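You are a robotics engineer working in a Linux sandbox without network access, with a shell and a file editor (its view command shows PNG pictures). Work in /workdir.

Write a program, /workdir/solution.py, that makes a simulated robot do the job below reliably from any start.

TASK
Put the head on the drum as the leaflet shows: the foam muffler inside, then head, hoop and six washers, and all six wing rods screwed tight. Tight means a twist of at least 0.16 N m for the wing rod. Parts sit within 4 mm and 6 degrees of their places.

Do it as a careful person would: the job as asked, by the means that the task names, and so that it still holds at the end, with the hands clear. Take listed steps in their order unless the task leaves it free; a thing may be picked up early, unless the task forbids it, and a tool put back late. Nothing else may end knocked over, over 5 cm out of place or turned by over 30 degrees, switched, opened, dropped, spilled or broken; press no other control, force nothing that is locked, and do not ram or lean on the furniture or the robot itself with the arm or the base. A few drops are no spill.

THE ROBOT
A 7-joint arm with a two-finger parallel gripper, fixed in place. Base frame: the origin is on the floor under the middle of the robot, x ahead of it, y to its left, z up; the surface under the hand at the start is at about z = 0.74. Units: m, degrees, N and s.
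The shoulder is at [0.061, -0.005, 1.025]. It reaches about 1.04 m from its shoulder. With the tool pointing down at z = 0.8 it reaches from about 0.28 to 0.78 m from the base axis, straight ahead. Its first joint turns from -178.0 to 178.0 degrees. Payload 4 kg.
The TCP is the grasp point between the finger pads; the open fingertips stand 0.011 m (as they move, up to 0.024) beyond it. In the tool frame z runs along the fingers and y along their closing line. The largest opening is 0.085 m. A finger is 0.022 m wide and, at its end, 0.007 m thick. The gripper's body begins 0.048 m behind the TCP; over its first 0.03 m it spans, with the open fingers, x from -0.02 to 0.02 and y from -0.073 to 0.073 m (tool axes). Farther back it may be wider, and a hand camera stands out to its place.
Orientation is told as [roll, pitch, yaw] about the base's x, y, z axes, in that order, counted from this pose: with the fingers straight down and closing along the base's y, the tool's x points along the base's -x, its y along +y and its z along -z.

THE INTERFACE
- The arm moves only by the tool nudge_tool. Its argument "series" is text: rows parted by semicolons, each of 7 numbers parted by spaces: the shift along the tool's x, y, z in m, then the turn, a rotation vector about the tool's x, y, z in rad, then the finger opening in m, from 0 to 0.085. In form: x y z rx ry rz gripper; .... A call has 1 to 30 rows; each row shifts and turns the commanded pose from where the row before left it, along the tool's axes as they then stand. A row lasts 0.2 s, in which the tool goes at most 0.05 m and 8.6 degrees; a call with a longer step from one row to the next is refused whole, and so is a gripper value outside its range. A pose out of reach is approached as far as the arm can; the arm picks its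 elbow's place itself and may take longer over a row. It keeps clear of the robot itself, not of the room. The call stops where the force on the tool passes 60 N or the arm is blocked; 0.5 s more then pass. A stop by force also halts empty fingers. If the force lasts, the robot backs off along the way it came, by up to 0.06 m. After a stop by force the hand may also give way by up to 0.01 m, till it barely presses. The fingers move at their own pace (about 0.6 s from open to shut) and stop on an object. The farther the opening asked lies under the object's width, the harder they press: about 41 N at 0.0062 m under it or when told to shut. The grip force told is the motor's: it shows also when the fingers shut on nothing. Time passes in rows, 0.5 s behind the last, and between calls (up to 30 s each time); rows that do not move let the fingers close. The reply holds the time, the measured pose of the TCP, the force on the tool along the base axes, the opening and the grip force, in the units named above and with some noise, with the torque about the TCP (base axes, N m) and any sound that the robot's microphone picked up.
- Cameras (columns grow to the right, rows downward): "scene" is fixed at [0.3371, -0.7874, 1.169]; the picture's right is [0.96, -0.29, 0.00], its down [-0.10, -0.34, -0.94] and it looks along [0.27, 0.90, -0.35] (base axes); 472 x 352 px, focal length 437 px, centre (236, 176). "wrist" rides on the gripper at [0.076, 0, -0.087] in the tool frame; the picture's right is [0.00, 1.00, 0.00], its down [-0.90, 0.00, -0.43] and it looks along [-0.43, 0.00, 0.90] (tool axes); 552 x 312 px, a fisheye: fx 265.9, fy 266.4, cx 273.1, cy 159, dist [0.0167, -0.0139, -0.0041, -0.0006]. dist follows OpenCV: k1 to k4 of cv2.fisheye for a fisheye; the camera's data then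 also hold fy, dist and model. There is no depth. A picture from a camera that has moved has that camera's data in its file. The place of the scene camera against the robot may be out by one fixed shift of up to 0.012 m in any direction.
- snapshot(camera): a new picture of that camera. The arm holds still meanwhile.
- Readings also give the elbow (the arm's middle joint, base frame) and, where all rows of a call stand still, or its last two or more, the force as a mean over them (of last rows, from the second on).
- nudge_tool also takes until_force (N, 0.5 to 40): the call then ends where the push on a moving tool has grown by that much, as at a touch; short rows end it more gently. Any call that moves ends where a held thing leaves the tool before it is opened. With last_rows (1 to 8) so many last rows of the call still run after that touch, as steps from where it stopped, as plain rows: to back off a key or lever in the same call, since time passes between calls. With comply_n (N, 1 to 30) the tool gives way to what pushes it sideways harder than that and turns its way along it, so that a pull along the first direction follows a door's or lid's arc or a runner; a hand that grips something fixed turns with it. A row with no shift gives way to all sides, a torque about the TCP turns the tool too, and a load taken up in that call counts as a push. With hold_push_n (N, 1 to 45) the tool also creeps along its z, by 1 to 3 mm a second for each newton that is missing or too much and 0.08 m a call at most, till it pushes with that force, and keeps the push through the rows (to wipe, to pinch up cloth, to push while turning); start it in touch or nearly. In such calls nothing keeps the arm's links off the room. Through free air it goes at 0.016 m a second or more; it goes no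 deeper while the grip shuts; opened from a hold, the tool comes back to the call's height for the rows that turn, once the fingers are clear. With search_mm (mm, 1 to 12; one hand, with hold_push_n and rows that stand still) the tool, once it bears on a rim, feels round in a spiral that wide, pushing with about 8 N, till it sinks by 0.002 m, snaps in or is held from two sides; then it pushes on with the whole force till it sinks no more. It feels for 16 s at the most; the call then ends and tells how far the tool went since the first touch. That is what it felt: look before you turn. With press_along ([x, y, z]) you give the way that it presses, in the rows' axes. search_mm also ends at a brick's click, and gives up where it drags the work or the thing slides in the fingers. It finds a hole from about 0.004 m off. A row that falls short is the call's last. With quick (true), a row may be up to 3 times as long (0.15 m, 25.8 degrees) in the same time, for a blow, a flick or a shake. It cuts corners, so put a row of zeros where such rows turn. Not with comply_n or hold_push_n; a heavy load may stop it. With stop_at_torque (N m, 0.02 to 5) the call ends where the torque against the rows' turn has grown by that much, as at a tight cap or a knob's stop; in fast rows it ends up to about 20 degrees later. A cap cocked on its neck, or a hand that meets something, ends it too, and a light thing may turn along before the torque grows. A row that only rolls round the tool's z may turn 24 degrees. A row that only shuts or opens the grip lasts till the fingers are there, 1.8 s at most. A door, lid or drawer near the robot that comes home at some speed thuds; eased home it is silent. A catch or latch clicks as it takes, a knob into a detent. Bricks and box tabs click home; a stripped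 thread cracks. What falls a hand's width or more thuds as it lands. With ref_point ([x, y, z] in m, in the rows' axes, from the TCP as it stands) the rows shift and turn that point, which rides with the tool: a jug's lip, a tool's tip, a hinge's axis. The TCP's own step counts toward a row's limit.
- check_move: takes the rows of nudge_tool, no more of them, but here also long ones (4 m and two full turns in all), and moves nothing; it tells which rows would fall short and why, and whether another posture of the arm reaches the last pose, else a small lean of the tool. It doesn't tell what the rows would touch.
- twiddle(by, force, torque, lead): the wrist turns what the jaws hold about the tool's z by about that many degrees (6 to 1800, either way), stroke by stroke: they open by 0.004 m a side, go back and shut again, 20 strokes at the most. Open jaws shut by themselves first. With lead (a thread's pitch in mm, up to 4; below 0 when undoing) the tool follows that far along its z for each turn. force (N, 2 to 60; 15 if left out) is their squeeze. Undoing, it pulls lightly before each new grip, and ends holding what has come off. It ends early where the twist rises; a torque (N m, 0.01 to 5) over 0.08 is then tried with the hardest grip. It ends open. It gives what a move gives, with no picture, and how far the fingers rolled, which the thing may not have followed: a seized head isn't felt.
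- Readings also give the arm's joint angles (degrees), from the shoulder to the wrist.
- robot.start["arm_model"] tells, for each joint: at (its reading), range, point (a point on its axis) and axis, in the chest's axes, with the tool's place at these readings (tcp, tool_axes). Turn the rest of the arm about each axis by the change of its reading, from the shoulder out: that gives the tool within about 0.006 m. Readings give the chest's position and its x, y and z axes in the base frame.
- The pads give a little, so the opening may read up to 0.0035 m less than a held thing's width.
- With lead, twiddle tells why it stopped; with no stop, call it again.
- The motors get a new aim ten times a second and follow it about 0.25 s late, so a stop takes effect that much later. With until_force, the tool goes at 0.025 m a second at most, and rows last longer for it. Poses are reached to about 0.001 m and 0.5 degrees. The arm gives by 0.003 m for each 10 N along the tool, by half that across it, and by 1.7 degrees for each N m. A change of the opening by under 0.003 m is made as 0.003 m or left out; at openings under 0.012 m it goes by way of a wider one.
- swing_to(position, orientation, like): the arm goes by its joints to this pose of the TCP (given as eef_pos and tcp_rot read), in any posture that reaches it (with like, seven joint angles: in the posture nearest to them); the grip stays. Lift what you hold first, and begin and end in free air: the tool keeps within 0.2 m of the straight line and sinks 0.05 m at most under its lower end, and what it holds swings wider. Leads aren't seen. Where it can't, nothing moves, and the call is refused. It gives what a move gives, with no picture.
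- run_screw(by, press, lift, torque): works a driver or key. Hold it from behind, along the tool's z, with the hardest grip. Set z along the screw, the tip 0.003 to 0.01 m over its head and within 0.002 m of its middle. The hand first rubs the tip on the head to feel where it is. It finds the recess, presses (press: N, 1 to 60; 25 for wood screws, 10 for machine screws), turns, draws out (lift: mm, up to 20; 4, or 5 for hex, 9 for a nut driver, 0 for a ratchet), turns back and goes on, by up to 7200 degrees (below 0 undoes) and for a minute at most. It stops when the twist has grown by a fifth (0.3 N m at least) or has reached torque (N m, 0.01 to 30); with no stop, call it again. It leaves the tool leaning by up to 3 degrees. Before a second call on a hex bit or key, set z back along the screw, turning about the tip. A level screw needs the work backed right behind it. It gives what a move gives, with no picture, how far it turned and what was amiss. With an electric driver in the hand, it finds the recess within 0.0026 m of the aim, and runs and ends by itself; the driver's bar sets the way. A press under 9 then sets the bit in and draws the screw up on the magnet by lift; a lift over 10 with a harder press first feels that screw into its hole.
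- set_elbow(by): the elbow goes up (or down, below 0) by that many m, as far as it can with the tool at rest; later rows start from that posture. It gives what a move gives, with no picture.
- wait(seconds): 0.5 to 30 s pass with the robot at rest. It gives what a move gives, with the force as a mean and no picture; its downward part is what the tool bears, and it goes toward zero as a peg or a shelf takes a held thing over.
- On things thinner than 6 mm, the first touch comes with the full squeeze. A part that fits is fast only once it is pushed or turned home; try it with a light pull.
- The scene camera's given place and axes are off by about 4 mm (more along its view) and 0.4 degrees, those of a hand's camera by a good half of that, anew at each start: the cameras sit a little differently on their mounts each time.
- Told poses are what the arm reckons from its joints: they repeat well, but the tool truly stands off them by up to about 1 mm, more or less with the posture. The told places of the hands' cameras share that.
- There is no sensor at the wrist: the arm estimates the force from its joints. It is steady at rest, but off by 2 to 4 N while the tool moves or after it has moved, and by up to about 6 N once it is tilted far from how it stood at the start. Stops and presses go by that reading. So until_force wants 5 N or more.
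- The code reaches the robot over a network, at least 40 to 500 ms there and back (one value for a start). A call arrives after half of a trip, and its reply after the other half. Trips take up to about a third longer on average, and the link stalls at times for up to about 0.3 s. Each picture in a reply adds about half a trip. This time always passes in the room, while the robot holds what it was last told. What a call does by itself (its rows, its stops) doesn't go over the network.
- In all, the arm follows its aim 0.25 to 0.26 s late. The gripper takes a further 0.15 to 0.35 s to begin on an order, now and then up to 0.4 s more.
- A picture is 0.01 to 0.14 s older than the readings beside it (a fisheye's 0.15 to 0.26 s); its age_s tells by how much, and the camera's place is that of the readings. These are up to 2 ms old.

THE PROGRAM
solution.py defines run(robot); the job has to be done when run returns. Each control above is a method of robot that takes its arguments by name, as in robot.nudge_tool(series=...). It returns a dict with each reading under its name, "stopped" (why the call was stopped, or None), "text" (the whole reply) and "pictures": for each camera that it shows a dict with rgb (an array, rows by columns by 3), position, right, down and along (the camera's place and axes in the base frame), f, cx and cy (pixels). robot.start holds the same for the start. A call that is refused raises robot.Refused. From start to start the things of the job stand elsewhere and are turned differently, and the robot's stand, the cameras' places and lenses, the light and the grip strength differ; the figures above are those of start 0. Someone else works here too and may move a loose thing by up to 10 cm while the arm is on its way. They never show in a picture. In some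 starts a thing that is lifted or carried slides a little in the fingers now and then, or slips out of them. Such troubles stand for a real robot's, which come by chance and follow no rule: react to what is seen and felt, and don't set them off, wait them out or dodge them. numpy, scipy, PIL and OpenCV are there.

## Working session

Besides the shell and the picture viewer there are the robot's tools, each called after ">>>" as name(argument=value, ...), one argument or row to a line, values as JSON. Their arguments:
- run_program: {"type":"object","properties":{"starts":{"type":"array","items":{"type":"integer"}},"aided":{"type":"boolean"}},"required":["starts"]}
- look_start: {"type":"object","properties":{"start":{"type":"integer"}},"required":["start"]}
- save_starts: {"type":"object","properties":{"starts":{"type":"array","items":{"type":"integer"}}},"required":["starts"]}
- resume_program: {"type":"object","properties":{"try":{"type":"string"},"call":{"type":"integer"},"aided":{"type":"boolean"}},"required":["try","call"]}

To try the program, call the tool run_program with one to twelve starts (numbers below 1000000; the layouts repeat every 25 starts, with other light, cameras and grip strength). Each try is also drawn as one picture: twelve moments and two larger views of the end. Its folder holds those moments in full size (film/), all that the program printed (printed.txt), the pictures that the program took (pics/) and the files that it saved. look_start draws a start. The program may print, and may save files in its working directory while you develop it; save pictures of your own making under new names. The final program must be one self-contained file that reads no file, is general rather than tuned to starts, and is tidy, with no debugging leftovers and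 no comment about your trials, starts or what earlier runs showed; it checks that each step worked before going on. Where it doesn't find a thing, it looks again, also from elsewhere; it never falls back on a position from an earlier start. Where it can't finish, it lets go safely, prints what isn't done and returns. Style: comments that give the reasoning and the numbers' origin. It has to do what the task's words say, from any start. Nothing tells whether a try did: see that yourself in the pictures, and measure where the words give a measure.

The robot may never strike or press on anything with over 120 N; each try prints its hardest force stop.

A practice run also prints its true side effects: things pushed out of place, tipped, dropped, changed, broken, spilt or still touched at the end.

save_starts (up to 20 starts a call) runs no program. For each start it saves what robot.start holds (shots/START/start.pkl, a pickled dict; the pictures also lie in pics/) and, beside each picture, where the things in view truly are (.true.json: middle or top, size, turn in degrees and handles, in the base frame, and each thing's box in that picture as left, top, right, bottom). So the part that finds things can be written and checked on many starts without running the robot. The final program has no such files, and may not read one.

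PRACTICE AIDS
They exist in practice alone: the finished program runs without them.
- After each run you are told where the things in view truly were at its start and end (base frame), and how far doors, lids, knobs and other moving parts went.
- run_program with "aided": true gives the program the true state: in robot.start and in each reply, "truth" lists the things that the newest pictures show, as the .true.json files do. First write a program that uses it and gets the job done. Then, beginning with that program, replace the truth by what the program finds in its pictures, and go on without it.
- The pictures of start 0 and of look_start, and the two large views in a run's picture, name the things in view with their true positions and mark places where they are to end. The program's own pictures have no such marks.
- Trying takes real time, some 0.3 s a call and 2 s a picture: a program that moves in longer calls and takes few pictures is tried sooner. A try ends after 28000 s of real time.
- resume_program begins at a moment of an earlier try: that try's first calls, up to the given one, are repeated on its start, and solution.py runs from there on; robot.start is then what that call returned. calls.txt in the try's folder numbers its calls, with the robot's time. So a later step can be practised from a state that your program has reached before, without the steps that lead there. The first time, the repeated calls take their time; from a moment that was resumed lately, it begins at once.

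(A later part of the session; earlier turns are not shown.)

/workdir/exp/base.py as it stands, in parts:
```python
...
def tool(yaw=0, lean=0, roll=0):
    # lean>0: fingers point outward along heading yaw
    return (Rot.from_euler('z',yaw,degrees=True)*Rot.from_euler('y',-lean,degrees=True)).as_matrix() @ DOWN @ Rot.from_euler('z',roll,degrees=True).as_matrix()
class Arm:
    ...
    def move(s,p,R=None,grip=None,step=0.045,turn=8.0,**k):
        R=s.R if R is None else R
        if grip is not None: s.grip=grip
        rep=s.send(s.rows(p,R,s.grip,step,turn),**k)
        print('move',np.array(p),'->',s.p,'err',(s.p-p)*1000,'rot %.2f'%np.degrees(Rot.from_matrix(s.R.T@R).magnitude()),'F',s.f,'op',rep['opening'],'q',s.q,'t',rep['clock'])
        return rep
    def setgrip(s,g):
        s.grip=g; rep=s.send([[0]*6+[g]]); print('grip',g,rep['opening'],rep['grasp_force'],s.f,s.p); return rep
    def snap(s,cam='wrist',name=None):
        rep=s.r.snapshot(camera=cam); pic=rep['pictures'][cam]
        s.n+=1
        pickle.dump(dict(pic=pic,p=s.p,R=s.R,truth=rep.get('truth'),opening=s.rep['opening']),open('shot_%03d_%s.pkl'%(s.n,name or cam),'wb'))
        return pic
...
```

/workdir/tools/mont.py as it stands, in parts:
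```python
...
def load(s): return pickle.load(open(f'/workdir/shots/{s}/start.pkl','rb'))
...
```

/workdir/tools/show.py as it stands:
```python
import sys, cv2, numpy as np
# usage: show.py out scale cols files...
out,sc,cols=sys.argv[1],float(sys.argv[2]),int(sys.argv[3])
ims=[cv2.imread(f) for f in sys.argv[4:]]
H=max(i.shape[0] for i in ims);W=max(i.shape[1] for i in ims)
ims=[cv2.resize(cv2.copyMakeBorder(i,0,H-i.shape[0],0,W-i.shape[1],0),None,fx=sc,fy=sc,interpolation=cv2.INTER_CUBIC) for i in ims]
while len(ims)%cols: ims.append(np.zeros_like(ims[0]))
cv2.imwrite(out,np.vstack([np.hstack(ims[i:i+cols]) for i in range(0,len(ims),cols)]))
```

View /workdir/view/a.png

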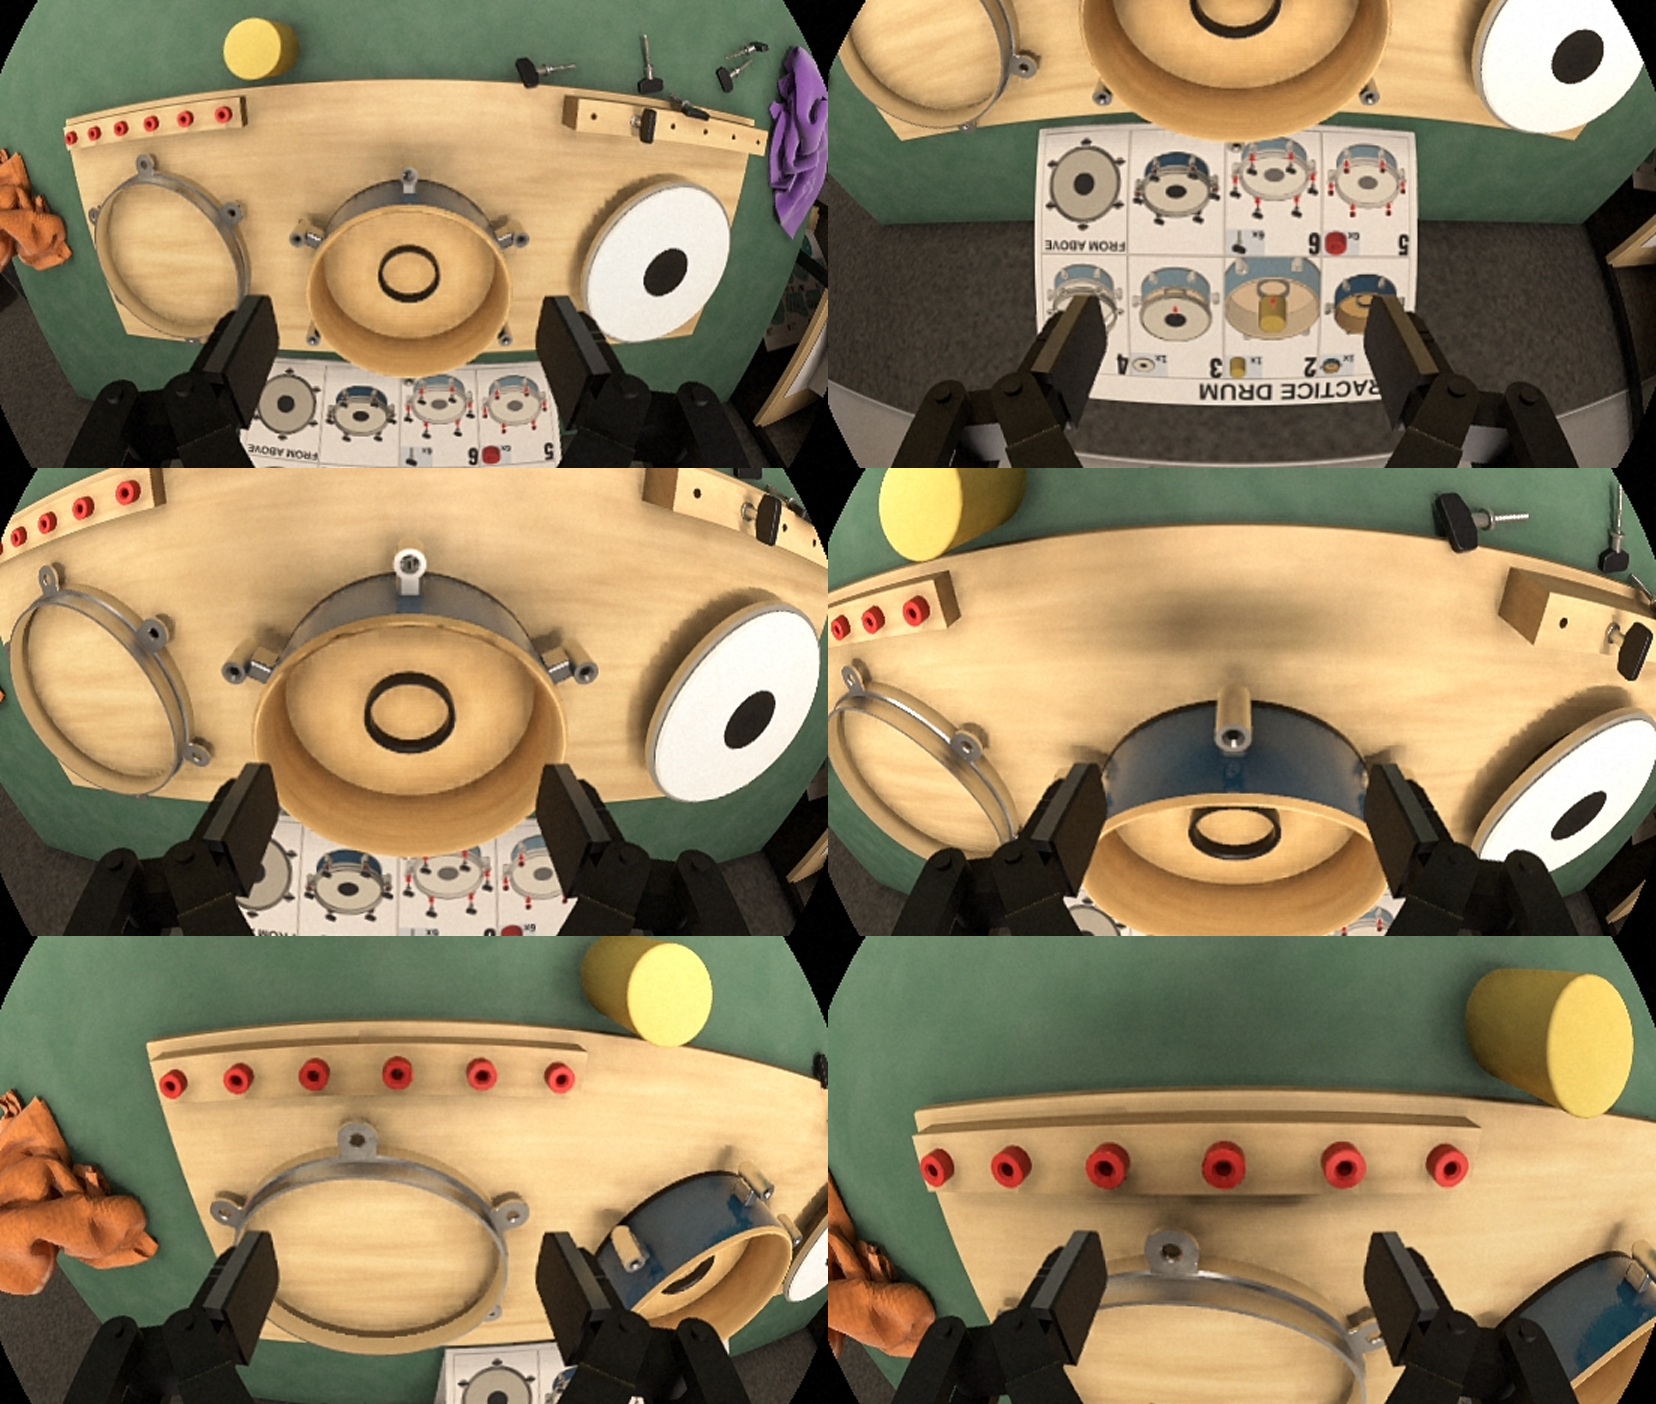

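View /workdir/view/b.png

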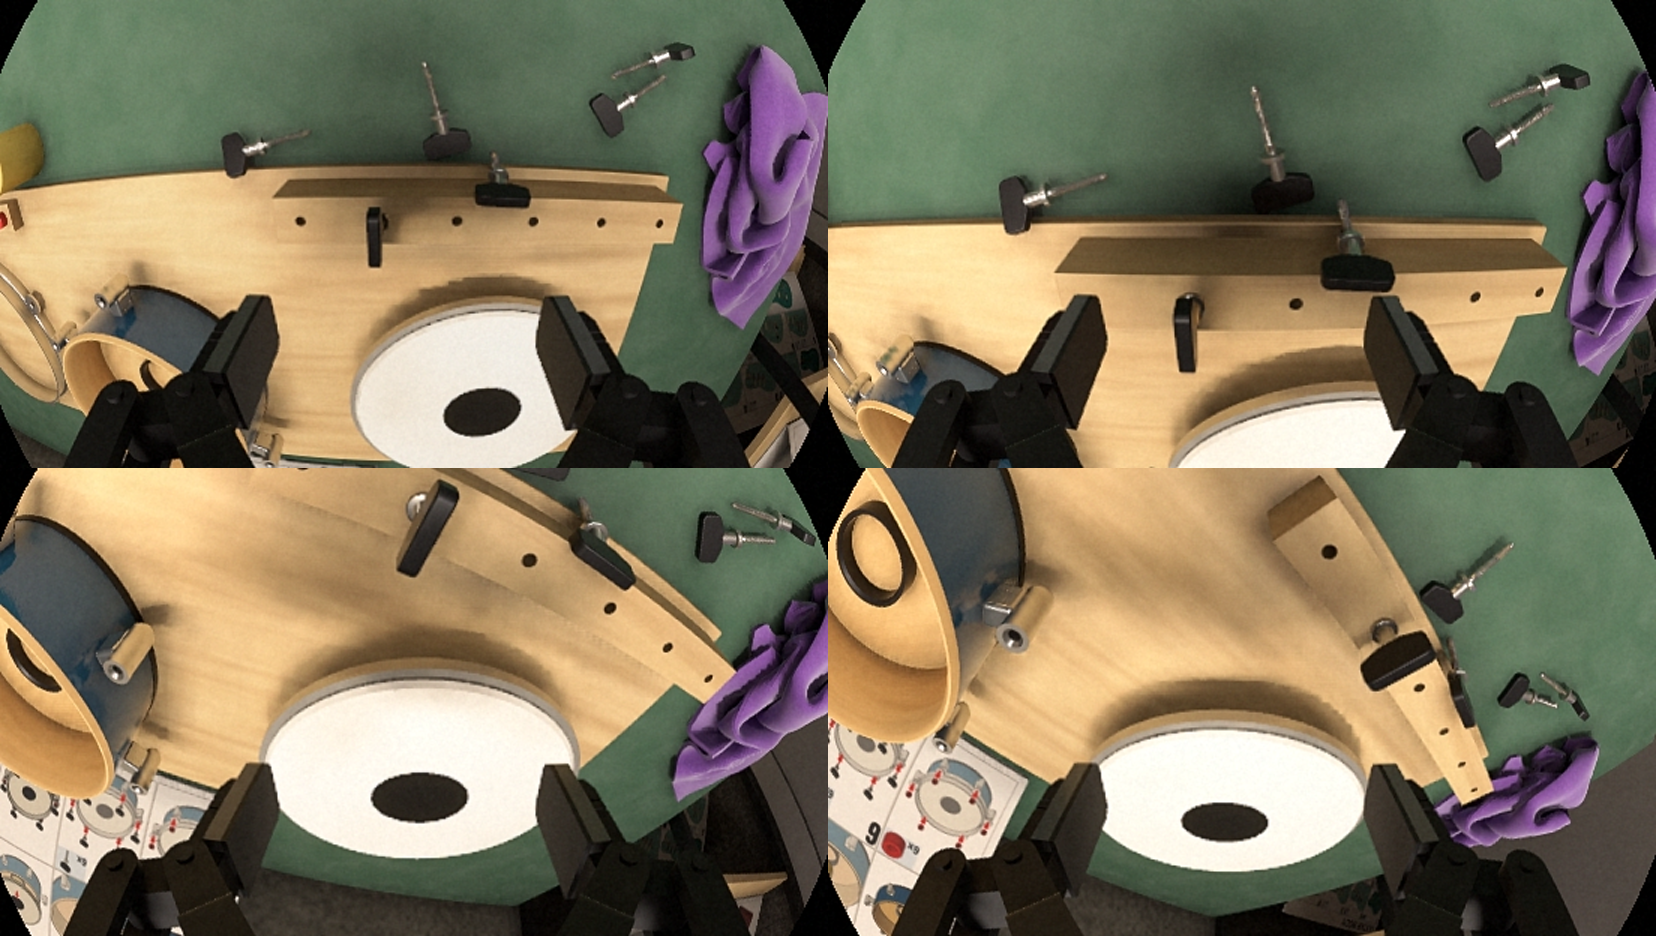

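View /workdir/runs/004_start0/film.png

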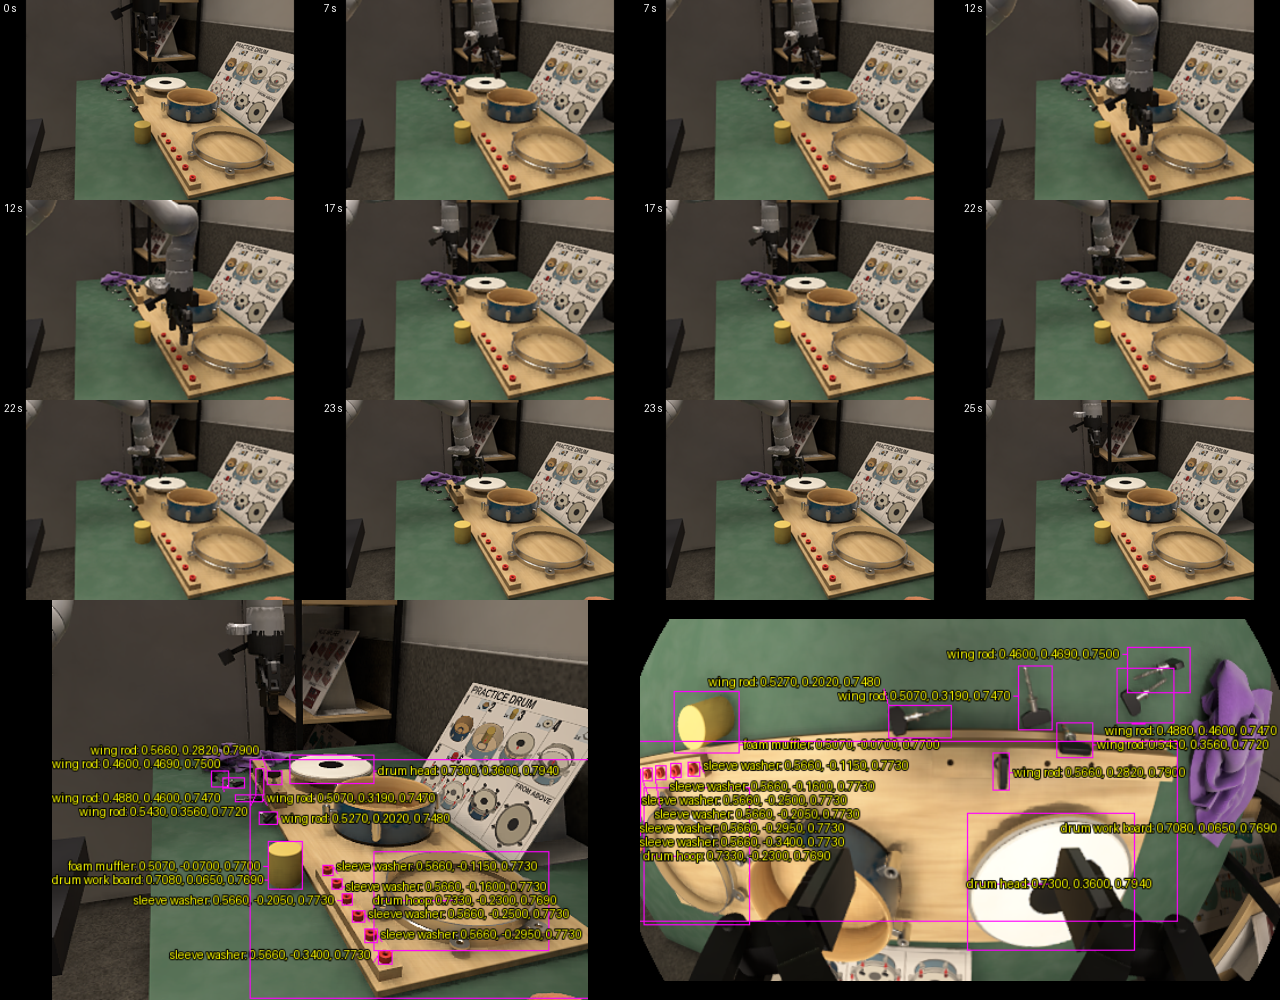

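```bash
cd /workdir; P=runs/004_start0/pics; python3 -c "
import cv2
i=cv2.imread('$P/004_wrist.png')[75:280,125:405]
cv2.imwrite('view/a.png',cv2.resize(i[::-1,::-1],None,fx=4.5,fy=4.5,interpolation=cv2.INTER_CUBIC))
"; head -c 3000 runs/004_start0/printed.txt | tail -c 300; python3 - <<'E'
import pickle,glob
for f in sorted(glob.glob('/workdir/runs/004_start0/shot_00[1-3]*')):
    d=pickle.load(open(f,'rb'))
    for t in d['truth']:
        if 'rod' not in t['name'] and 'washer' not in t['name']: print(t)
E
```

```text
094, 1.3661]
joints allow a turn about the tool's z of: [10.0, -360.0]
chest position: [-0.0, -0.0, 1.0248]
chest axes: [[1.0, 0.0, 0.0], [0.0, 1.0, 0.0], [0.0, 0.0, 1.0]]
dict_keys(['stopped', 'text', 'clock', 'eef_pos', 'tcp_rot', 'wrist_force', 'ft_torque', 'opening', 'grasp_force', 'joint angles{'name': 'drum head', 'centre': [0.73, 0.36, 0.794], 'size': [0.214, 0.214, 0.014], 'yaw': -90.0, 'tilt': 0, 'foot_top_z': [0.787, 0.8]}
{'name': 'foam muffler', 'centre': [0.507, -0.07, 0.77], 'size': [0.055, 0.055, 0.061], 'yaw': 41.0, 'tilt': 0, 'foot_top_z': [0.74, 0.801]}
{'name': 'drum hoop', 'centre': [0.733, -0.23, 0.769], 'size': [0.234, 0.267, 0.03], 'yaw': -90.0, 'tilt': 0, 'foot_top_z': [0.754, 0.784]}
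{'name': 'drum shell', 'centre': [0.743, 0.065, 0.791], 'size': [0.225, 0.258, 0.075], 'yaw': -90.0, 'tilt': 0, 'foot_top_z': [0.754, 0.829]}
{'name': 'drum head', 'centre': [0.73, 0.36, 0.794], 'size': [0.214, 0.214, 0.014], 'yaw': -90.0, 'tilt': 0, 'foot_top_z': [0.787, 0.8]}
{'name': 'foam muffler', 'centre': [0.507, -0.07, 0.77], 'size': [0.055, 0.055, 0.061], 'yaw': 41.0, 'tilt': 0, 'foot_top_z': [0.74, 0.801]}
{'name': 'drum hoop', 'centre': [0.733, -0.23, 0.769], 'size': [0.234, 0.267, 0.03], 'yaw': -90.0, 'tilt': 0, 'foot_top_z': [0.754, 0.784]}
{'name': 'drum shell', 'centre': [0.743, 0.065, 0.791], 'size': [0.225, 0.258, 0.075], 'yaw': -90.0, 'tilt': 0, 'foot_top_z': [0.754, 0.829]}
{'name': 'drum head', 'centre': [0.73, 0.36, 0.794], 'size': [0.214, 0.214, 0.014], 'yaw': -90.0, 'tilt': 0, 'foot_top_z': [0.787, 0.8]}
{'name': 'foam muffler', 'centre': [0.507, -0.07, 0.77], 'size': [0.055, 0.055, 0.061], 'yaw': 41.0, 'tilt': 0, 'foot_top_z': [0.74, 0.801]}
{'name': 'drum hoop', 'centre': [0.733, -0.23, 0.769], 'size': [0.234, 0.267, 0.03], 'yaw': -90.0, 'tilt': 0, 'foot_top_z': [0.754, 0.784]}
{'name': 'drum shell', 'centre': [0.743, 0.065, 0.791], 'size': [0.225, 0.258, 0.075], 'yaw': -90.0, 'tilt': 0, 'foot_top_z': [0.754, 0.829]}
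```

View /workdir/view/a.png

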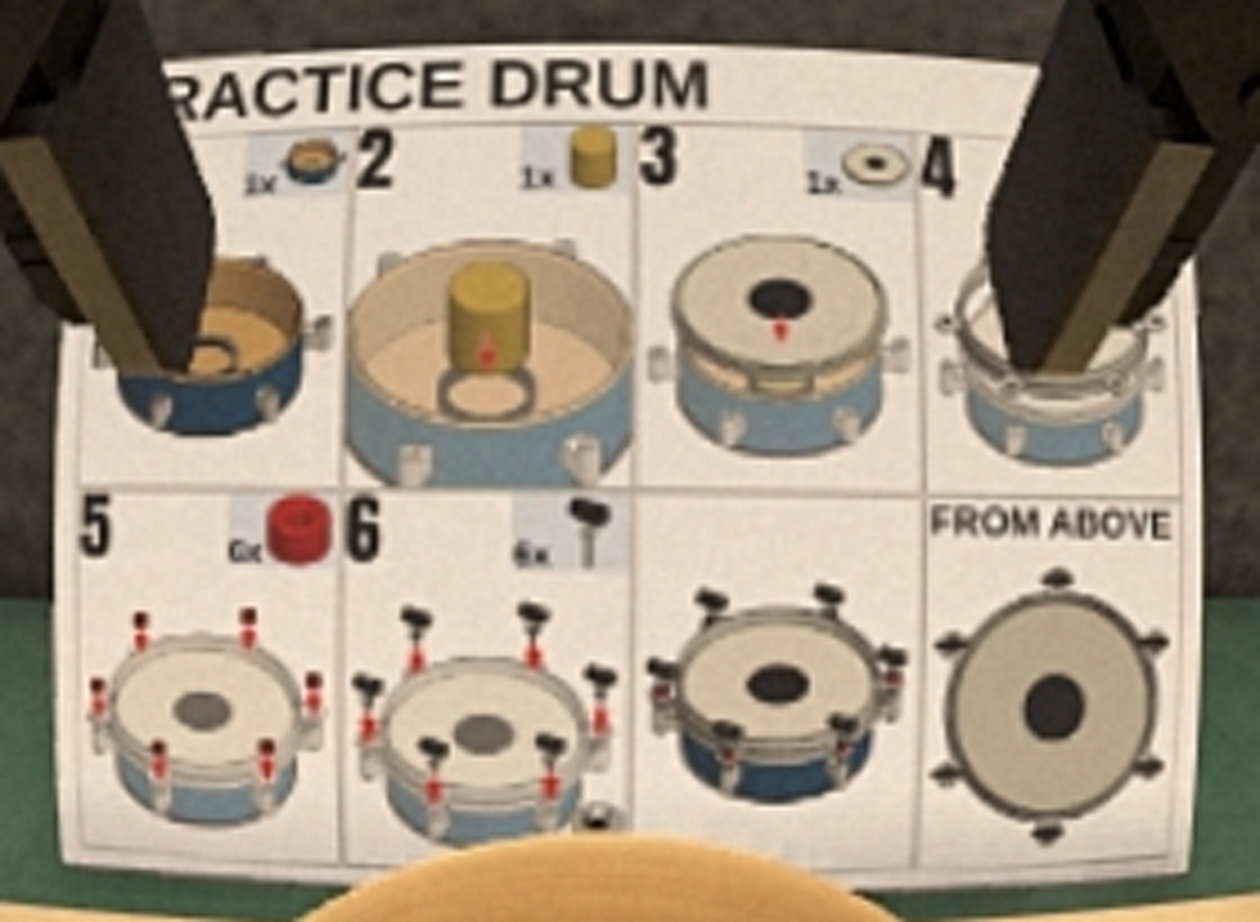

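```bash
cd /workdir; cat > exp/e2.py <<'E'
def tr(a,names=('shell','board')):
    for t in a.rep.get('truth',[]):
        if any(n in t['name'] for n in names): print('   T',t['name'],t['centre'],t.get('yaw'),t.get('tilt'),t.get('foot_top_z'))
def run(robot):
    a=Arm(robot)
    a.move([0.72,0.065,1.02],tool(0,35),grip=0.085)
    a.move([0.86,0.10,0.90],tool(0,25)); a.snap(name='leaf')
    a.move([0.72,0.065,1.02],tool(0,35))
    # side views
    a.move([0.58,0.065,0.90],tool(0,45))
    a.move([0.58,0.065,0.86],tool(0,45)); a.snap(name='shellside')
    a.move([0.58,0.12,0.90],tool(45,45))
    a.move([0.60,0.23,0.87],tool(45,45)); a.snap(name='headside')
    a.move([0.60,0.12,0.92],tool(0,20))
    a.move([0.60,-0.10,0.90],tool(-45,45))
    a.move([0.62,-0.12,0.86],tool(-45,45)); a.snap(name='hoopside')
    a.move([0.62,-0.10,0.92],tool(0,0))
    a.move([0.643,0.065,0.90],tool(0,0,90),grip=0.03); a.snap(name='x')
    a.move([0.643,0.065,0.822],tool(0,0,90),until_force=8)
    a.setgrip(0.0); a.snap(); tr(a)
    a.move(a.p+[-0.02,0,0],step=0.005,until_force=25); a.snap(); print(a.rep['text']); 
    r=robot.snapshot(camera='scene'); a.rep=r; tr(a)
    a.move(a.p+[0,0.01,0],step=0.005,until_force=25);
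    r=robot.snapshot(camera='scene'); a.rep=r; tr(a)
    a.setgrip(0.03)
    a.move(a.p+[0,0,0.1])
E
cat exp/base.py exp/e2.py > solution.py
```

```text
(no output)
```

>>> run_program(
  starts=[0],
  aided=true,
)

```text
start 0: the program ran to its end; ended at 30 s after 27 calls; force stops 0; side effects: none; picture: runs/005_start0/film.png
truly, at the start (base frame, m): drum head middle [0.73, 0.36, 0.794], turned -90.0 degrees; foam muffler middle [0.507, -0.07, 0.77], turned 41.0 degrees; sleeve washer middle [0.566, -0.115, 0.773], turned -90.0 degrees; drum hoop middle [0.733, -0.23, 0.769], turned -90.0 degrees; sleeve washer middle [0.566, -0.16, 0.773], turned -90.0 degrees; sleeve washer middle [0.566, -0.25, 0.773], turned -90.0 degrees; sleeve washer middle [0.566, -0.205, 0.773], turned -90.0 degrees; sleeve washer middle [0.566, -0.295, 0.773], turned -90.0 degrees; sleeve washer middle [0.566, -0.34, 0.773], turned -90.0 degrees; wing rod middle [0.507, 0.319, 0.747], turned -74.0 degrees; wing rod middle [0.488, 0.46, 0.747], turned 39.0 degrees; wing rod middle [0.46, 0.469, 0.75], turned 120.0 degrees; wing rod middle [0.527, 0.202, 0.748], turned 19.0 degrees; wing rod middle [0.543, 0.356, 0.772], turned -91.0 degrees; wing rod middle [0.566, 0.282, 0.79], turned 0.0 degrees; drum shell middle [0.743, 0.065, 0.791], turned -90.0 degrees
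truly, at the end (base frame, m): drum head middle [0.73, 0.36, 0.794], turned -90.0 degrees; foam muffler middle [0.507, -0.07, 0.77], turned 41.0 degrees; sleeve washer middle [0.566, -0.115, 0.773], turned -90.0 degrees; drum hoop middle [0.733, -0.23, 0.769], turned -90.0 degrees; sleeve washer middle [0.566, -0.16, 0.773], turned -90.0 degrees; sleeve washer middle [0.566, -0.25, 0.773], turned -90.0 degrees; sleeve washer middle [0.566, -0.205, 0.773], turned -90.0 degrees; sleeve washer middle [0.566, -0.295, 0.773], turned -90.0 degrees; sleeve washer middle [0.566, -0.34, 0.773], turned -90.0 degrees; wing rod middle [0.507, 0.319, 0.747], turned -74.0 degrees; wing rod middle [0.488, 0.46, 0.747], turned 39.0 degrees; wing rod middle [0.46, 0.469, 0.75], turned 120.0 degrees; wing rod middle [0.527, 0.202, 0.748], turned 19.0 degrees; wing rod middle [0.543, 0.356, 0.772], turned -91.0 degrees; wing rod middle [0.566, 0.282, 0.79], turned 0.0 degrees; drum shell middle [0.743, 0.065, 0.791], turned -90.0 degrees
2.3   43.1  -54.3  119.    16.6    0.5 -144.9] t 10.5
move [0.6  0.23 0.87] -> [0.6004 0.2304 0.87  ] err [0.4 0.4 0. ] rot 0.25 F [-2.9 -1.5  0.8] op 0.0851 q [ -16.1   43.3  -39.4  115.4    6.1   -9.2 -147.1] t 11.7
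move [0.6  0.12 0.92] -> [0.5998 0.1206 0.9206] err [-0.2  0.6  0.6] rot 0.28 F [ 0.  -0.9 -2.2] op 0.0851 q [  37.9   30.3   33.7   99.1  -21.7   36.9 -175.4] t 13.9
move [ 0.6 -0.1  0.9] -> [ 0.6012 -0.1011  0.9006] err [ 1.2 -1.1  0.6] rot 0.23 F [-0.1 -0.9 -1.4] op 0.0851 q [  50.7   48.3   67.3  117.3  -64.6   11.  -170.1] t 16.1
move [ 0.62 -0.12  0.86] -> [ 0.6205 -0.1193  0.8592] err [ 0.5  0.7 -0.8] rot 0.31 F [0.1 0.4 0.1] op 0.0851 q [  35.    45.2   44.7  115.3  -76.4   -5.  -155.8] t 17.1
move [ 0.62 -0.1   0.92] -> [ 0.6198 -0.1003  0.9218] err [-0.2 -0.3  1.8] rot 0.22 F [ 0.2 -0.9 -1.4] op 0.0851 q [  15.8   48.9   55.4   71.5  -39.3   78.6 -142.9] t 19.8
move [0.643 0.065 0.9  ] -> [ 0.6307 -0.0236  0.9111] err [-12.3 -88.6  11.1] rot 48.20 F [-1.4  0.6  0.4] op 0.0296 q [  29.3   77.4  109.    72.4  -83.2  111.5 -175.3] t 22.2
move [0.643 0.065 0.822] -> [ 0.6306 -0.0237  0.9113] err [-12.4 -88.7  89.3] rot 48.30 F [-1.3  1.   0.3] op 0.0296 q [  29.3   77.3  108.8   72.4  -83.2  111.5 -175.3] t 23.1
grip 0.0 0.0 33.0 [-1.3  1.   0.3] [ 0.6306 -0.0237  0.9113]
   T drum shell [0.743, 0.065, 0.791] -90.0 0 [0.754, 0.829]
move [ 0.6106 -0.0237  0.9113] -> [ 0.6106 -0.0238  0.9111] err [ 0.  -0.1 -0.2] rot 0.00 F [0.5 0.1 0. ] op 0.0 q [  32.4   72.1  101.3   77.4  -74.6  104.4 -172.9] t 26.2
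clock: 26.2
eef_pos: [0.6106, -0.0238, 0.9111]
tcp_rot: [0.2, -0.1, -41.7]
wrist_force: [0.5, 0.1, 0.0]
ft_torque: [-0.06, -0.07, -0.04]
opening: 0.0
grasp_force: 33.3
joint angles: [32.4, 72.1, 101.3, 77.4, -74.6, 104.4, -172.9]
elbow: [0.4071, 0.205, 1.1478]
joints allow a turn about the tool's z of: [0.0, -360.0]
chest position: [-0.0, -0.0, 1.0248]
chest axes: [[1.0, 0.0, 0.0], [0.0, 1.0, 0.0], [0.0, 0.0, 1.0]]
   T drum shell [0.743, 0.065, 0.791] -90.0 0 [0.754, 0.829]
move [ 0.6106 -0.0138  0.9111] -> [ 0.6106 -0.0141  0.9109] err [ 0.  -0.3 -0.2] rot 0.00 F [0.1 0.6 0.1] op 0.0 q [  33.5   72.   101.3   77.6  -74.5  104.3 -173.9] t 27.6
   T drum shell [0.743, 0.065, 0.791] -90.0 0 [0.754, 0.829]
grip 0.03 0.03 0.1 [0.1 0.6 0.1] [ 0.6106 -0.0142  0.9109]
move [ 0.6106 -0.0142  1.0109] -> [ 0.6092 -0.0141  0.9886] err [ -1.4   0.1 -22.3] rot 0.42 F [ 0.   0.7 -0.3] op 0.03 q [  30.2   70.6  113.    69.5  -78.3  117.3 -175.2] t 30.4
```

```bash
cd /workdir; P=runs/005_start0/pics; ls $P/*.png; python3 tools/show.py view/a.png 1.5 2 $(ls $P/*wrist.png | sed -n 2,5p)
```

```text
runs/005_start0/pics/000_scene.png
runs/005_start0/pics/000_wrist.png
runs/005_start0/pics/003_wrist.png
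runs/005_start0/pics/008_wrist.png
runs/005_start0/pics/012_wrist.png
runs/005_start0/pics/017_wrist.png
runs/005_start0/pics/021_wrist.png
runs/005_start0/pics/024_wrist.png
runs/005_start0/pics/026_wrist.png
runs/005_start0/pics/027_scene.png
runs/005_start0/pics/029_scene.png
```

View /workdir/view/a.png

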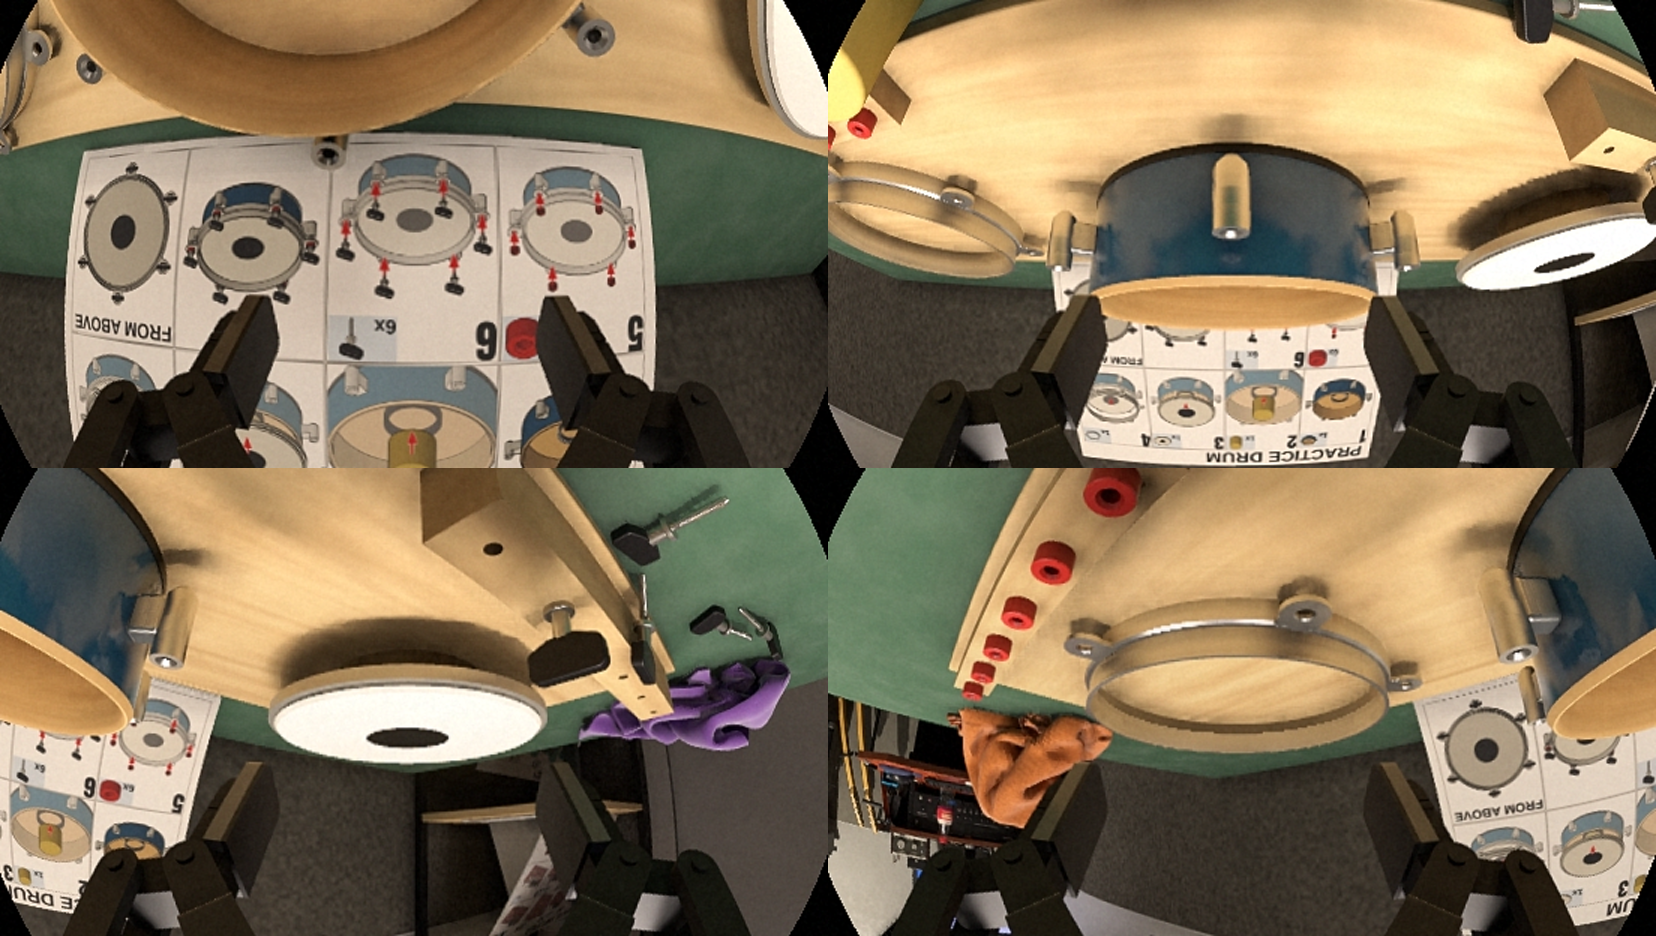

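```bash
cd /workdir; cat > exp/e3.py <<'E'
def tr(a,names=('shell','board')):
    r=a.r.snapshot(camera='scene')
    for t in r.get('truth',[]):
        if any(n in t['name'] for n in names): print('   T',t['name'],t['centre'],t.get('yaw'),t.get('tilt'),t.get('foot_top_z'))
def run(robot):
    a=Arm(robot)
    a.move([0.55,-0.05,0.98],tool(90,0),grip=0.03)
    a.move([0.645,0.065,0.90],tool(90,0),grip=0.03); a.snap(name='x')
    a.move([0.645,0.065,0.822],until_force=8)
    a.setgrip(0.0); a.snap(); tr(a)
    a.move(a.p+[-0.02,0,0],step=0.005,until_force=25); print(a.rep['text']); 
    tr(a)
    a.move(a.p+[0,0.01,0],step=0.005,until_force=25);
    tr(a)
    a.move(a.p+[0,0,0.01],step=0.005,until_force=25);
    tr(a)
    print(robot.wait(seconds=1)['text'])
    a.move(a.p+[0,0,-0.01],step=0.005,until_force=10);
    a.setgrip(0.03)
    a.move(a.p+[0,0,0.1])
E
cat exp/base.py exp/e3.py > solution.py
```

```text
(no output)
```

>>> run_program(
  starts=[0],
  aided=true,
)

```text
start 0: the program ran to its end; ended at 21 s after 17 calls; force stops 0; side effects: none; picture: runs/006_start0/film.png
truly, at the start (base frame, m): drum head middle [0.73, 0.36, 0.794], turned -90.0 degrees; foam muffler middle [0.507, -0.07, 0.77], turned 41.0 degrees; sleeve washer middle [0.566, -0.115, 0.773], turned -90.0 degrees; drum hoop middle [0.733, -0.23, 0.769], turned -90.0 degrees; sleeve washer middle [0.566, -0.16, 0.773], turned -90.0 degrees; sleeve washer middle [0.566, -0.25, 0.773], turned -90.0 degrees; sleeve washer middle [0.566, -0.205, 0.773], turned -90.0 degrees; sleeve washer middle [0.566, -0.295, 0.773], turned -90.0 degrees; sleeve washer middle [0.566, -0.34, 0.773], turned -90.0 degrees; wing rod middle [0.507, 0.319, 0.747], turned -74.0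 degrees; wing rod middle [0.488, 0.46, 0.747], turned 39.0 degrees; wing rod middle [0.46, 0.469, 0.75], turned 120.0 degrees; wing rod middle [0.527, 0.202, 0.748], turned 19.0 degrees; wing rod middle [0.543, 0.356, 0.772], turned -91.0 degrees; wing rod middle [0.566, 0.282, 0.79], turned 0.0 degrees; drum shell middle [0.743, 0.065, 0.791], turned -90.0 degrees
truly, at the end (base frame, m): drum head middle [0.73, 0.36, 0.794], turned -90.0 degrees; foam muffler middle [0.507, -0.07, 0.77], turned 41.0 degrees; sleeve washer middle [0.566, -0.115, 0.773], turned -90.0 degrees; drum hoop middle [0.733, -0.23, 0.769], turned -90.0 degrees; sleeve washer middle [0.566, -0.16, 0.773], turned -90.0 degrees; sleeve washer middle [0.566, -0.25, 0.773], turned -90.0 degrees; sleeve washer middle [0.566, -0.205, 0.773], turned -90.0 degrees; sleeve washer middle [0.566, -0.295, 0.773], turned -90.0 degrees; sleeve washer middle [0.566, -0.34, 0.773], turned -90.0 degrees; wing rod middle [0.507, 0.319, 0.747], turned -74.0 degrees; wing rod middle [0.488, 0.46, 0.747], turned 39.0 degrees; wing rod middle [0.46, 0.469, 0.75], turned 120.0 degrees; wing rod middle [0.527, 0.202, 0.748], turned 19.0 degrees; wing rod middle [0.543, 0.356, 0.772], turned -91.0 degrees; wing rod middle [0.566, 0.282, 0.79], turned 0.0 degrees; drum shell middle [0.719, 0.07, 0.791], turned -92.0 degrees
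ove [0.645 0.065 0.9  ] -> [0.6459 0.0648 0.9008] err [ 0.9 -0.2  0.8] rot 0.42 F [ 0.5  0.2 -0.3] op 0.0296 q [ 13.4  44.8  15.   67.3 -11.5  69.  -88.6] t 5.1
STOP stopped in row 2: the force on the tool changed by as much as was asked; the commanded pose now lies on the row's line, as far along as the tool got
move [0.645 0.065 0.822] -> [0.6448 0.0646 0.8355] err [-0.2 -0.4 13.5] rot 0.14 F [-0.8 -0.6  0.8] op 0.03 q [ 13.4  48.8  14.4  72.  -12.6  60.4 -87.5] t 9.0
grip 0.0 0.0076 40.6 [ 2.4  0.1 -0.6] [0.6464 0.0646 0.8364]
   T drum work board [0.708, 0.065, 0.769] -90.0 0 [0.74, 0.799]
move [0.6264 0.0646 0.8364] -> [0.6297 0.0645 0.8366] err [ 3.3 -0.1  0.2] rot 0.14 F [ 7.6 -0.2  0.2] op 0.0076 q [ 14.   46.6  14.4  76.6 -12.6  57.7 -87.4] t 12.3
clock: 12.3
eef_pos: [0.6297, 0.0645, 0.8366]
tcp_rot: [-0.6, -0.2, 89.9]
wrist_force: [7.6, -0.2, 0.2]
ft_torque: [-0.06, -0.1, 0.03]
opening: 0.0076
grasp_force: 41.1
joint angles: [14.0, 46.6, 14.4, 76.6, -12.6, 57.7, -87.4]
elbow: [0.3589, 0.0691, 1.3131]
joints allow a turn about the tool's z of: [110.0, -310.0]
chest position: [0.0002, -0.0, 1.0248]
chest axes: [[1.0, 0.0, -0.0002], [0.0, 1.0, 0.0], [0.0002, 0.0, 1.0]]
   T drum shell [0.726, 0.064, 0.791] -90.0 0 [0.754, 0.829]
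move [0.6297 0.0745 0.8366] -> [0.6272 0.0679 0.8368] err [-2.5 -6.6  0.2] rot 0.86 F [ 2.1 -7.5  1. ] op 0.0076 q [ 14.8  46.6  14.9  76.8 -12.5  57.8 -88.7] t 13.5
   T drum shell [0.723, 0.066, 0.791] -91.0 0 [0.754, 0.829]
move [0.6272 0.0679 0.8468] -> [0.6243 0.0722 0.8384] err [-2.9  4.3 -8.4] rot 0.83 F [ 1.1 -2.  -9.1] op 0.0076 q [ 15.2  46.6  15.   76.3 -12.5  59.  -89.3] t 14.9
   T drum shell [0.72, 0.069, 0.793] -92.0 1 [0.753, 0.832]
clock: 16.6
eef_pos: [0.6243, 0.0724, 0.8397]
tcp_rot: [0.3, 0.2, 89.0]
wrist_force: [1.9, -2.8, -10.1]
mean force: [1.82, -2.64, -9.81]
ft_torque: [-0.23, 0.08, -0.54]
opening: 0.0076
grasp_force: 40.7
joint angles: [15.3, 46.6, 15.0, 76.2, -12.4, 59.1, -89.4]
elbow: [0.357, 0.0753, 1.3131]
chest position: [0.0003, -0.0, 1.0248]
chest axes: [[1.0, 0.0, -0.0003], [0.0, 1.0, 0.0], [0.0003, 0.0, 1.0]]
move [0.6243 0.0722 0.8284] -> [0.6235 0.0725 0.8367] err [-0.8  0.3  8.3] rot 0.44 F [-3.7 -3.7  2.1] op 0.0076 q [ 15.1  46.5  14.8  76.9 -12.7  58.2 -89. ] t 17.8
grip 0.03 0.0304 0.0 [0.2 0.2 0.2] [0.6234 0.0733 0.8356]
move [0.6234 0.0733 0.9356] -> [0.6248 0.0749 0.9356] err [1.4 1.6 0. ] rot 0.30 F [-0.6  0.8 -0.8] op 0.0304 q [ 15.7  40.3  16.1  69.3 -11.   71.5 -89.9] t 21.4
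```

```bash
cd /workdir; cat runs/006_start0/printed.txt | cut -c1-200
```

```text
move [ 0.55 -0.05  0.98] -> [ 0.5498 -0.0501  0.9794] err [-0.2 -0.1 -0.6] rot 0.35 F [-0.1 -0.6 -0.4] op 0.0296 q [  4.7  28.3  16.7  82.4  -8.   70.6 -77. ] t 3.0
move [0.645 0.065 0.9  ] -> [0.6459 0.0648 0.9008] err [ 0.9 -0.2  0.8] rot 0.42 F [ 0.5  0.2 -0.3] op 0.0296 q [ 13.4  44.8  15.   67.3 -11.5  69.  -88.6] t 5.1
STOP stopped in row 2: the force on the tool changed by as much as was asked; the commanded pose now lies on the row's line, as far along as the tool got
move [0.645 0.065 0.822] -> [0.6448 0.0646 0.8355] err [-0.2 -0.4 13.5] rot 0.14 F [-0.8 -0.6  0.8] op 0.03 q [ 13.4  48.8  14.4  72.  -12.6  60.4 -87.5] t 9.0
grip 0.0 0.0076 40.6 [ 2.4  0.1 -0.6] [0.6464 0.0646 0.8364]
   T drum work board [0.708, 0.065, 0.769] -90.0 0 [0.74, 0.799]
move [0.6264 0.0646 0.8364] -> [0.6297 0.0645 0.8366] err [ 3.3 -0.1  0.2] rot 0.14 F [ 7.6 -0.2  0.2] op 0.0076 q [ 14.   46.6  14.4  76.6 -12.6  57.7 -87.4] t 12.3
clock: 12.3
eef_pos: [0.6297, 0.0645, 0.8366]
tcp_rot: [-0.6, -0.2, 89.9]
wrist_force: [7.6, -0.2, 0.2]
ft_torque: [-0.06, -0.1, 0.03]
opening: 0.0076
grasp_force: 41.1
joint angles: [14.0, 46.6, 14.4, 76.6, -12.6, 57.7, -87.4]
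elbow: [0.3589, 0.0691, 1.3131]
joints allow a turn about the tool's z of: [110.0, -310.0]
chest position: [0.0002, -0.0, 1.0248]
chest axes: [[1.0, 0.0, -0.0002], [0.0, 1.0, 0.0], [0.0002, 0.0, 1.0]]
   T drum shell [0.726, 0.064, 0.791] -90.0 0 [0.754, 0.829]
move [0.6297 0.0745 0.8366] -> [0.6272 0.0679 0.8368] err [-2.5 -6.6  0.2] rot 0.86 F [ 2.1 -7.5  1. ] op 0.0076 q [ 14.8  46.6  14.9  76.8 -12.5  57.8 -88.7] t 13.5
   T drum shell [0.723, 0.066, 0.791] -91.0 0 [0.754, 0.829]
move [0.6272 0.0679 0.8468] -> [0.6243 0.0722 0.8384] err [-2.9  4.3 -8.4] rot 0.83 F [ 1.1 -2.  -9.1] op 0.0076 q [ 15.2  46.6  15.   76.3 -12.5  59.  -89.3] t 14.9
   T drum shell [0.72, 0.069, 0.793] -92.0 1 [0.753, 0.832]
clock: 16.6
eef_pos: [0.6243, 0.0724, 0.8397]
tcp_rot: [0.3, 0.2, 89.0]
wrist_force: [1.9, -2.8, -10.1]
mean force: [1.82, -2.64, -9.81]
ft_torque: [-0.23, 0.08, -0.54]
opening: 0.0076
grasp_force: 40.7
joint angles: [15.3, 46.6, 15.0, 76.2, -12.4, 59.1, -89.4]
elbow: [0.357, 0.0753, 1.3131]
chest position: [0.0003, -0.0, 1.0248]
chest axes: [[1.0, 0.0, -0.0003], [0.0, 1.0, 0.0], [0.0003, 0.0, 1.0]]
move [0.6243 0.0722 0.8284] -> [0.6235 0.0725 0.8367] err [-0.8  0.3  8.3] rot 0.44 F [-3.7 -3.7  2.1] op 0.0076 q [ 15.1  46.5  14.8  76.9 -12.7  58.2 -89. ] t 17.8
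grip 0.03 0.0304 0.0 [0.2 0.2 0.2] [0.6234 0.0733 0.8356]
move [0.6234 0.0733 0.9356] -> [0.6248 0.0749 0.9356] err [1.4 1.6 0. ] rot 0.30 F [-0.6  0.8 -0.8] op 0.0304 q [ 15.7  40.3  16.1  69.3 -11.   71.5 -89.9] t 21.4
```

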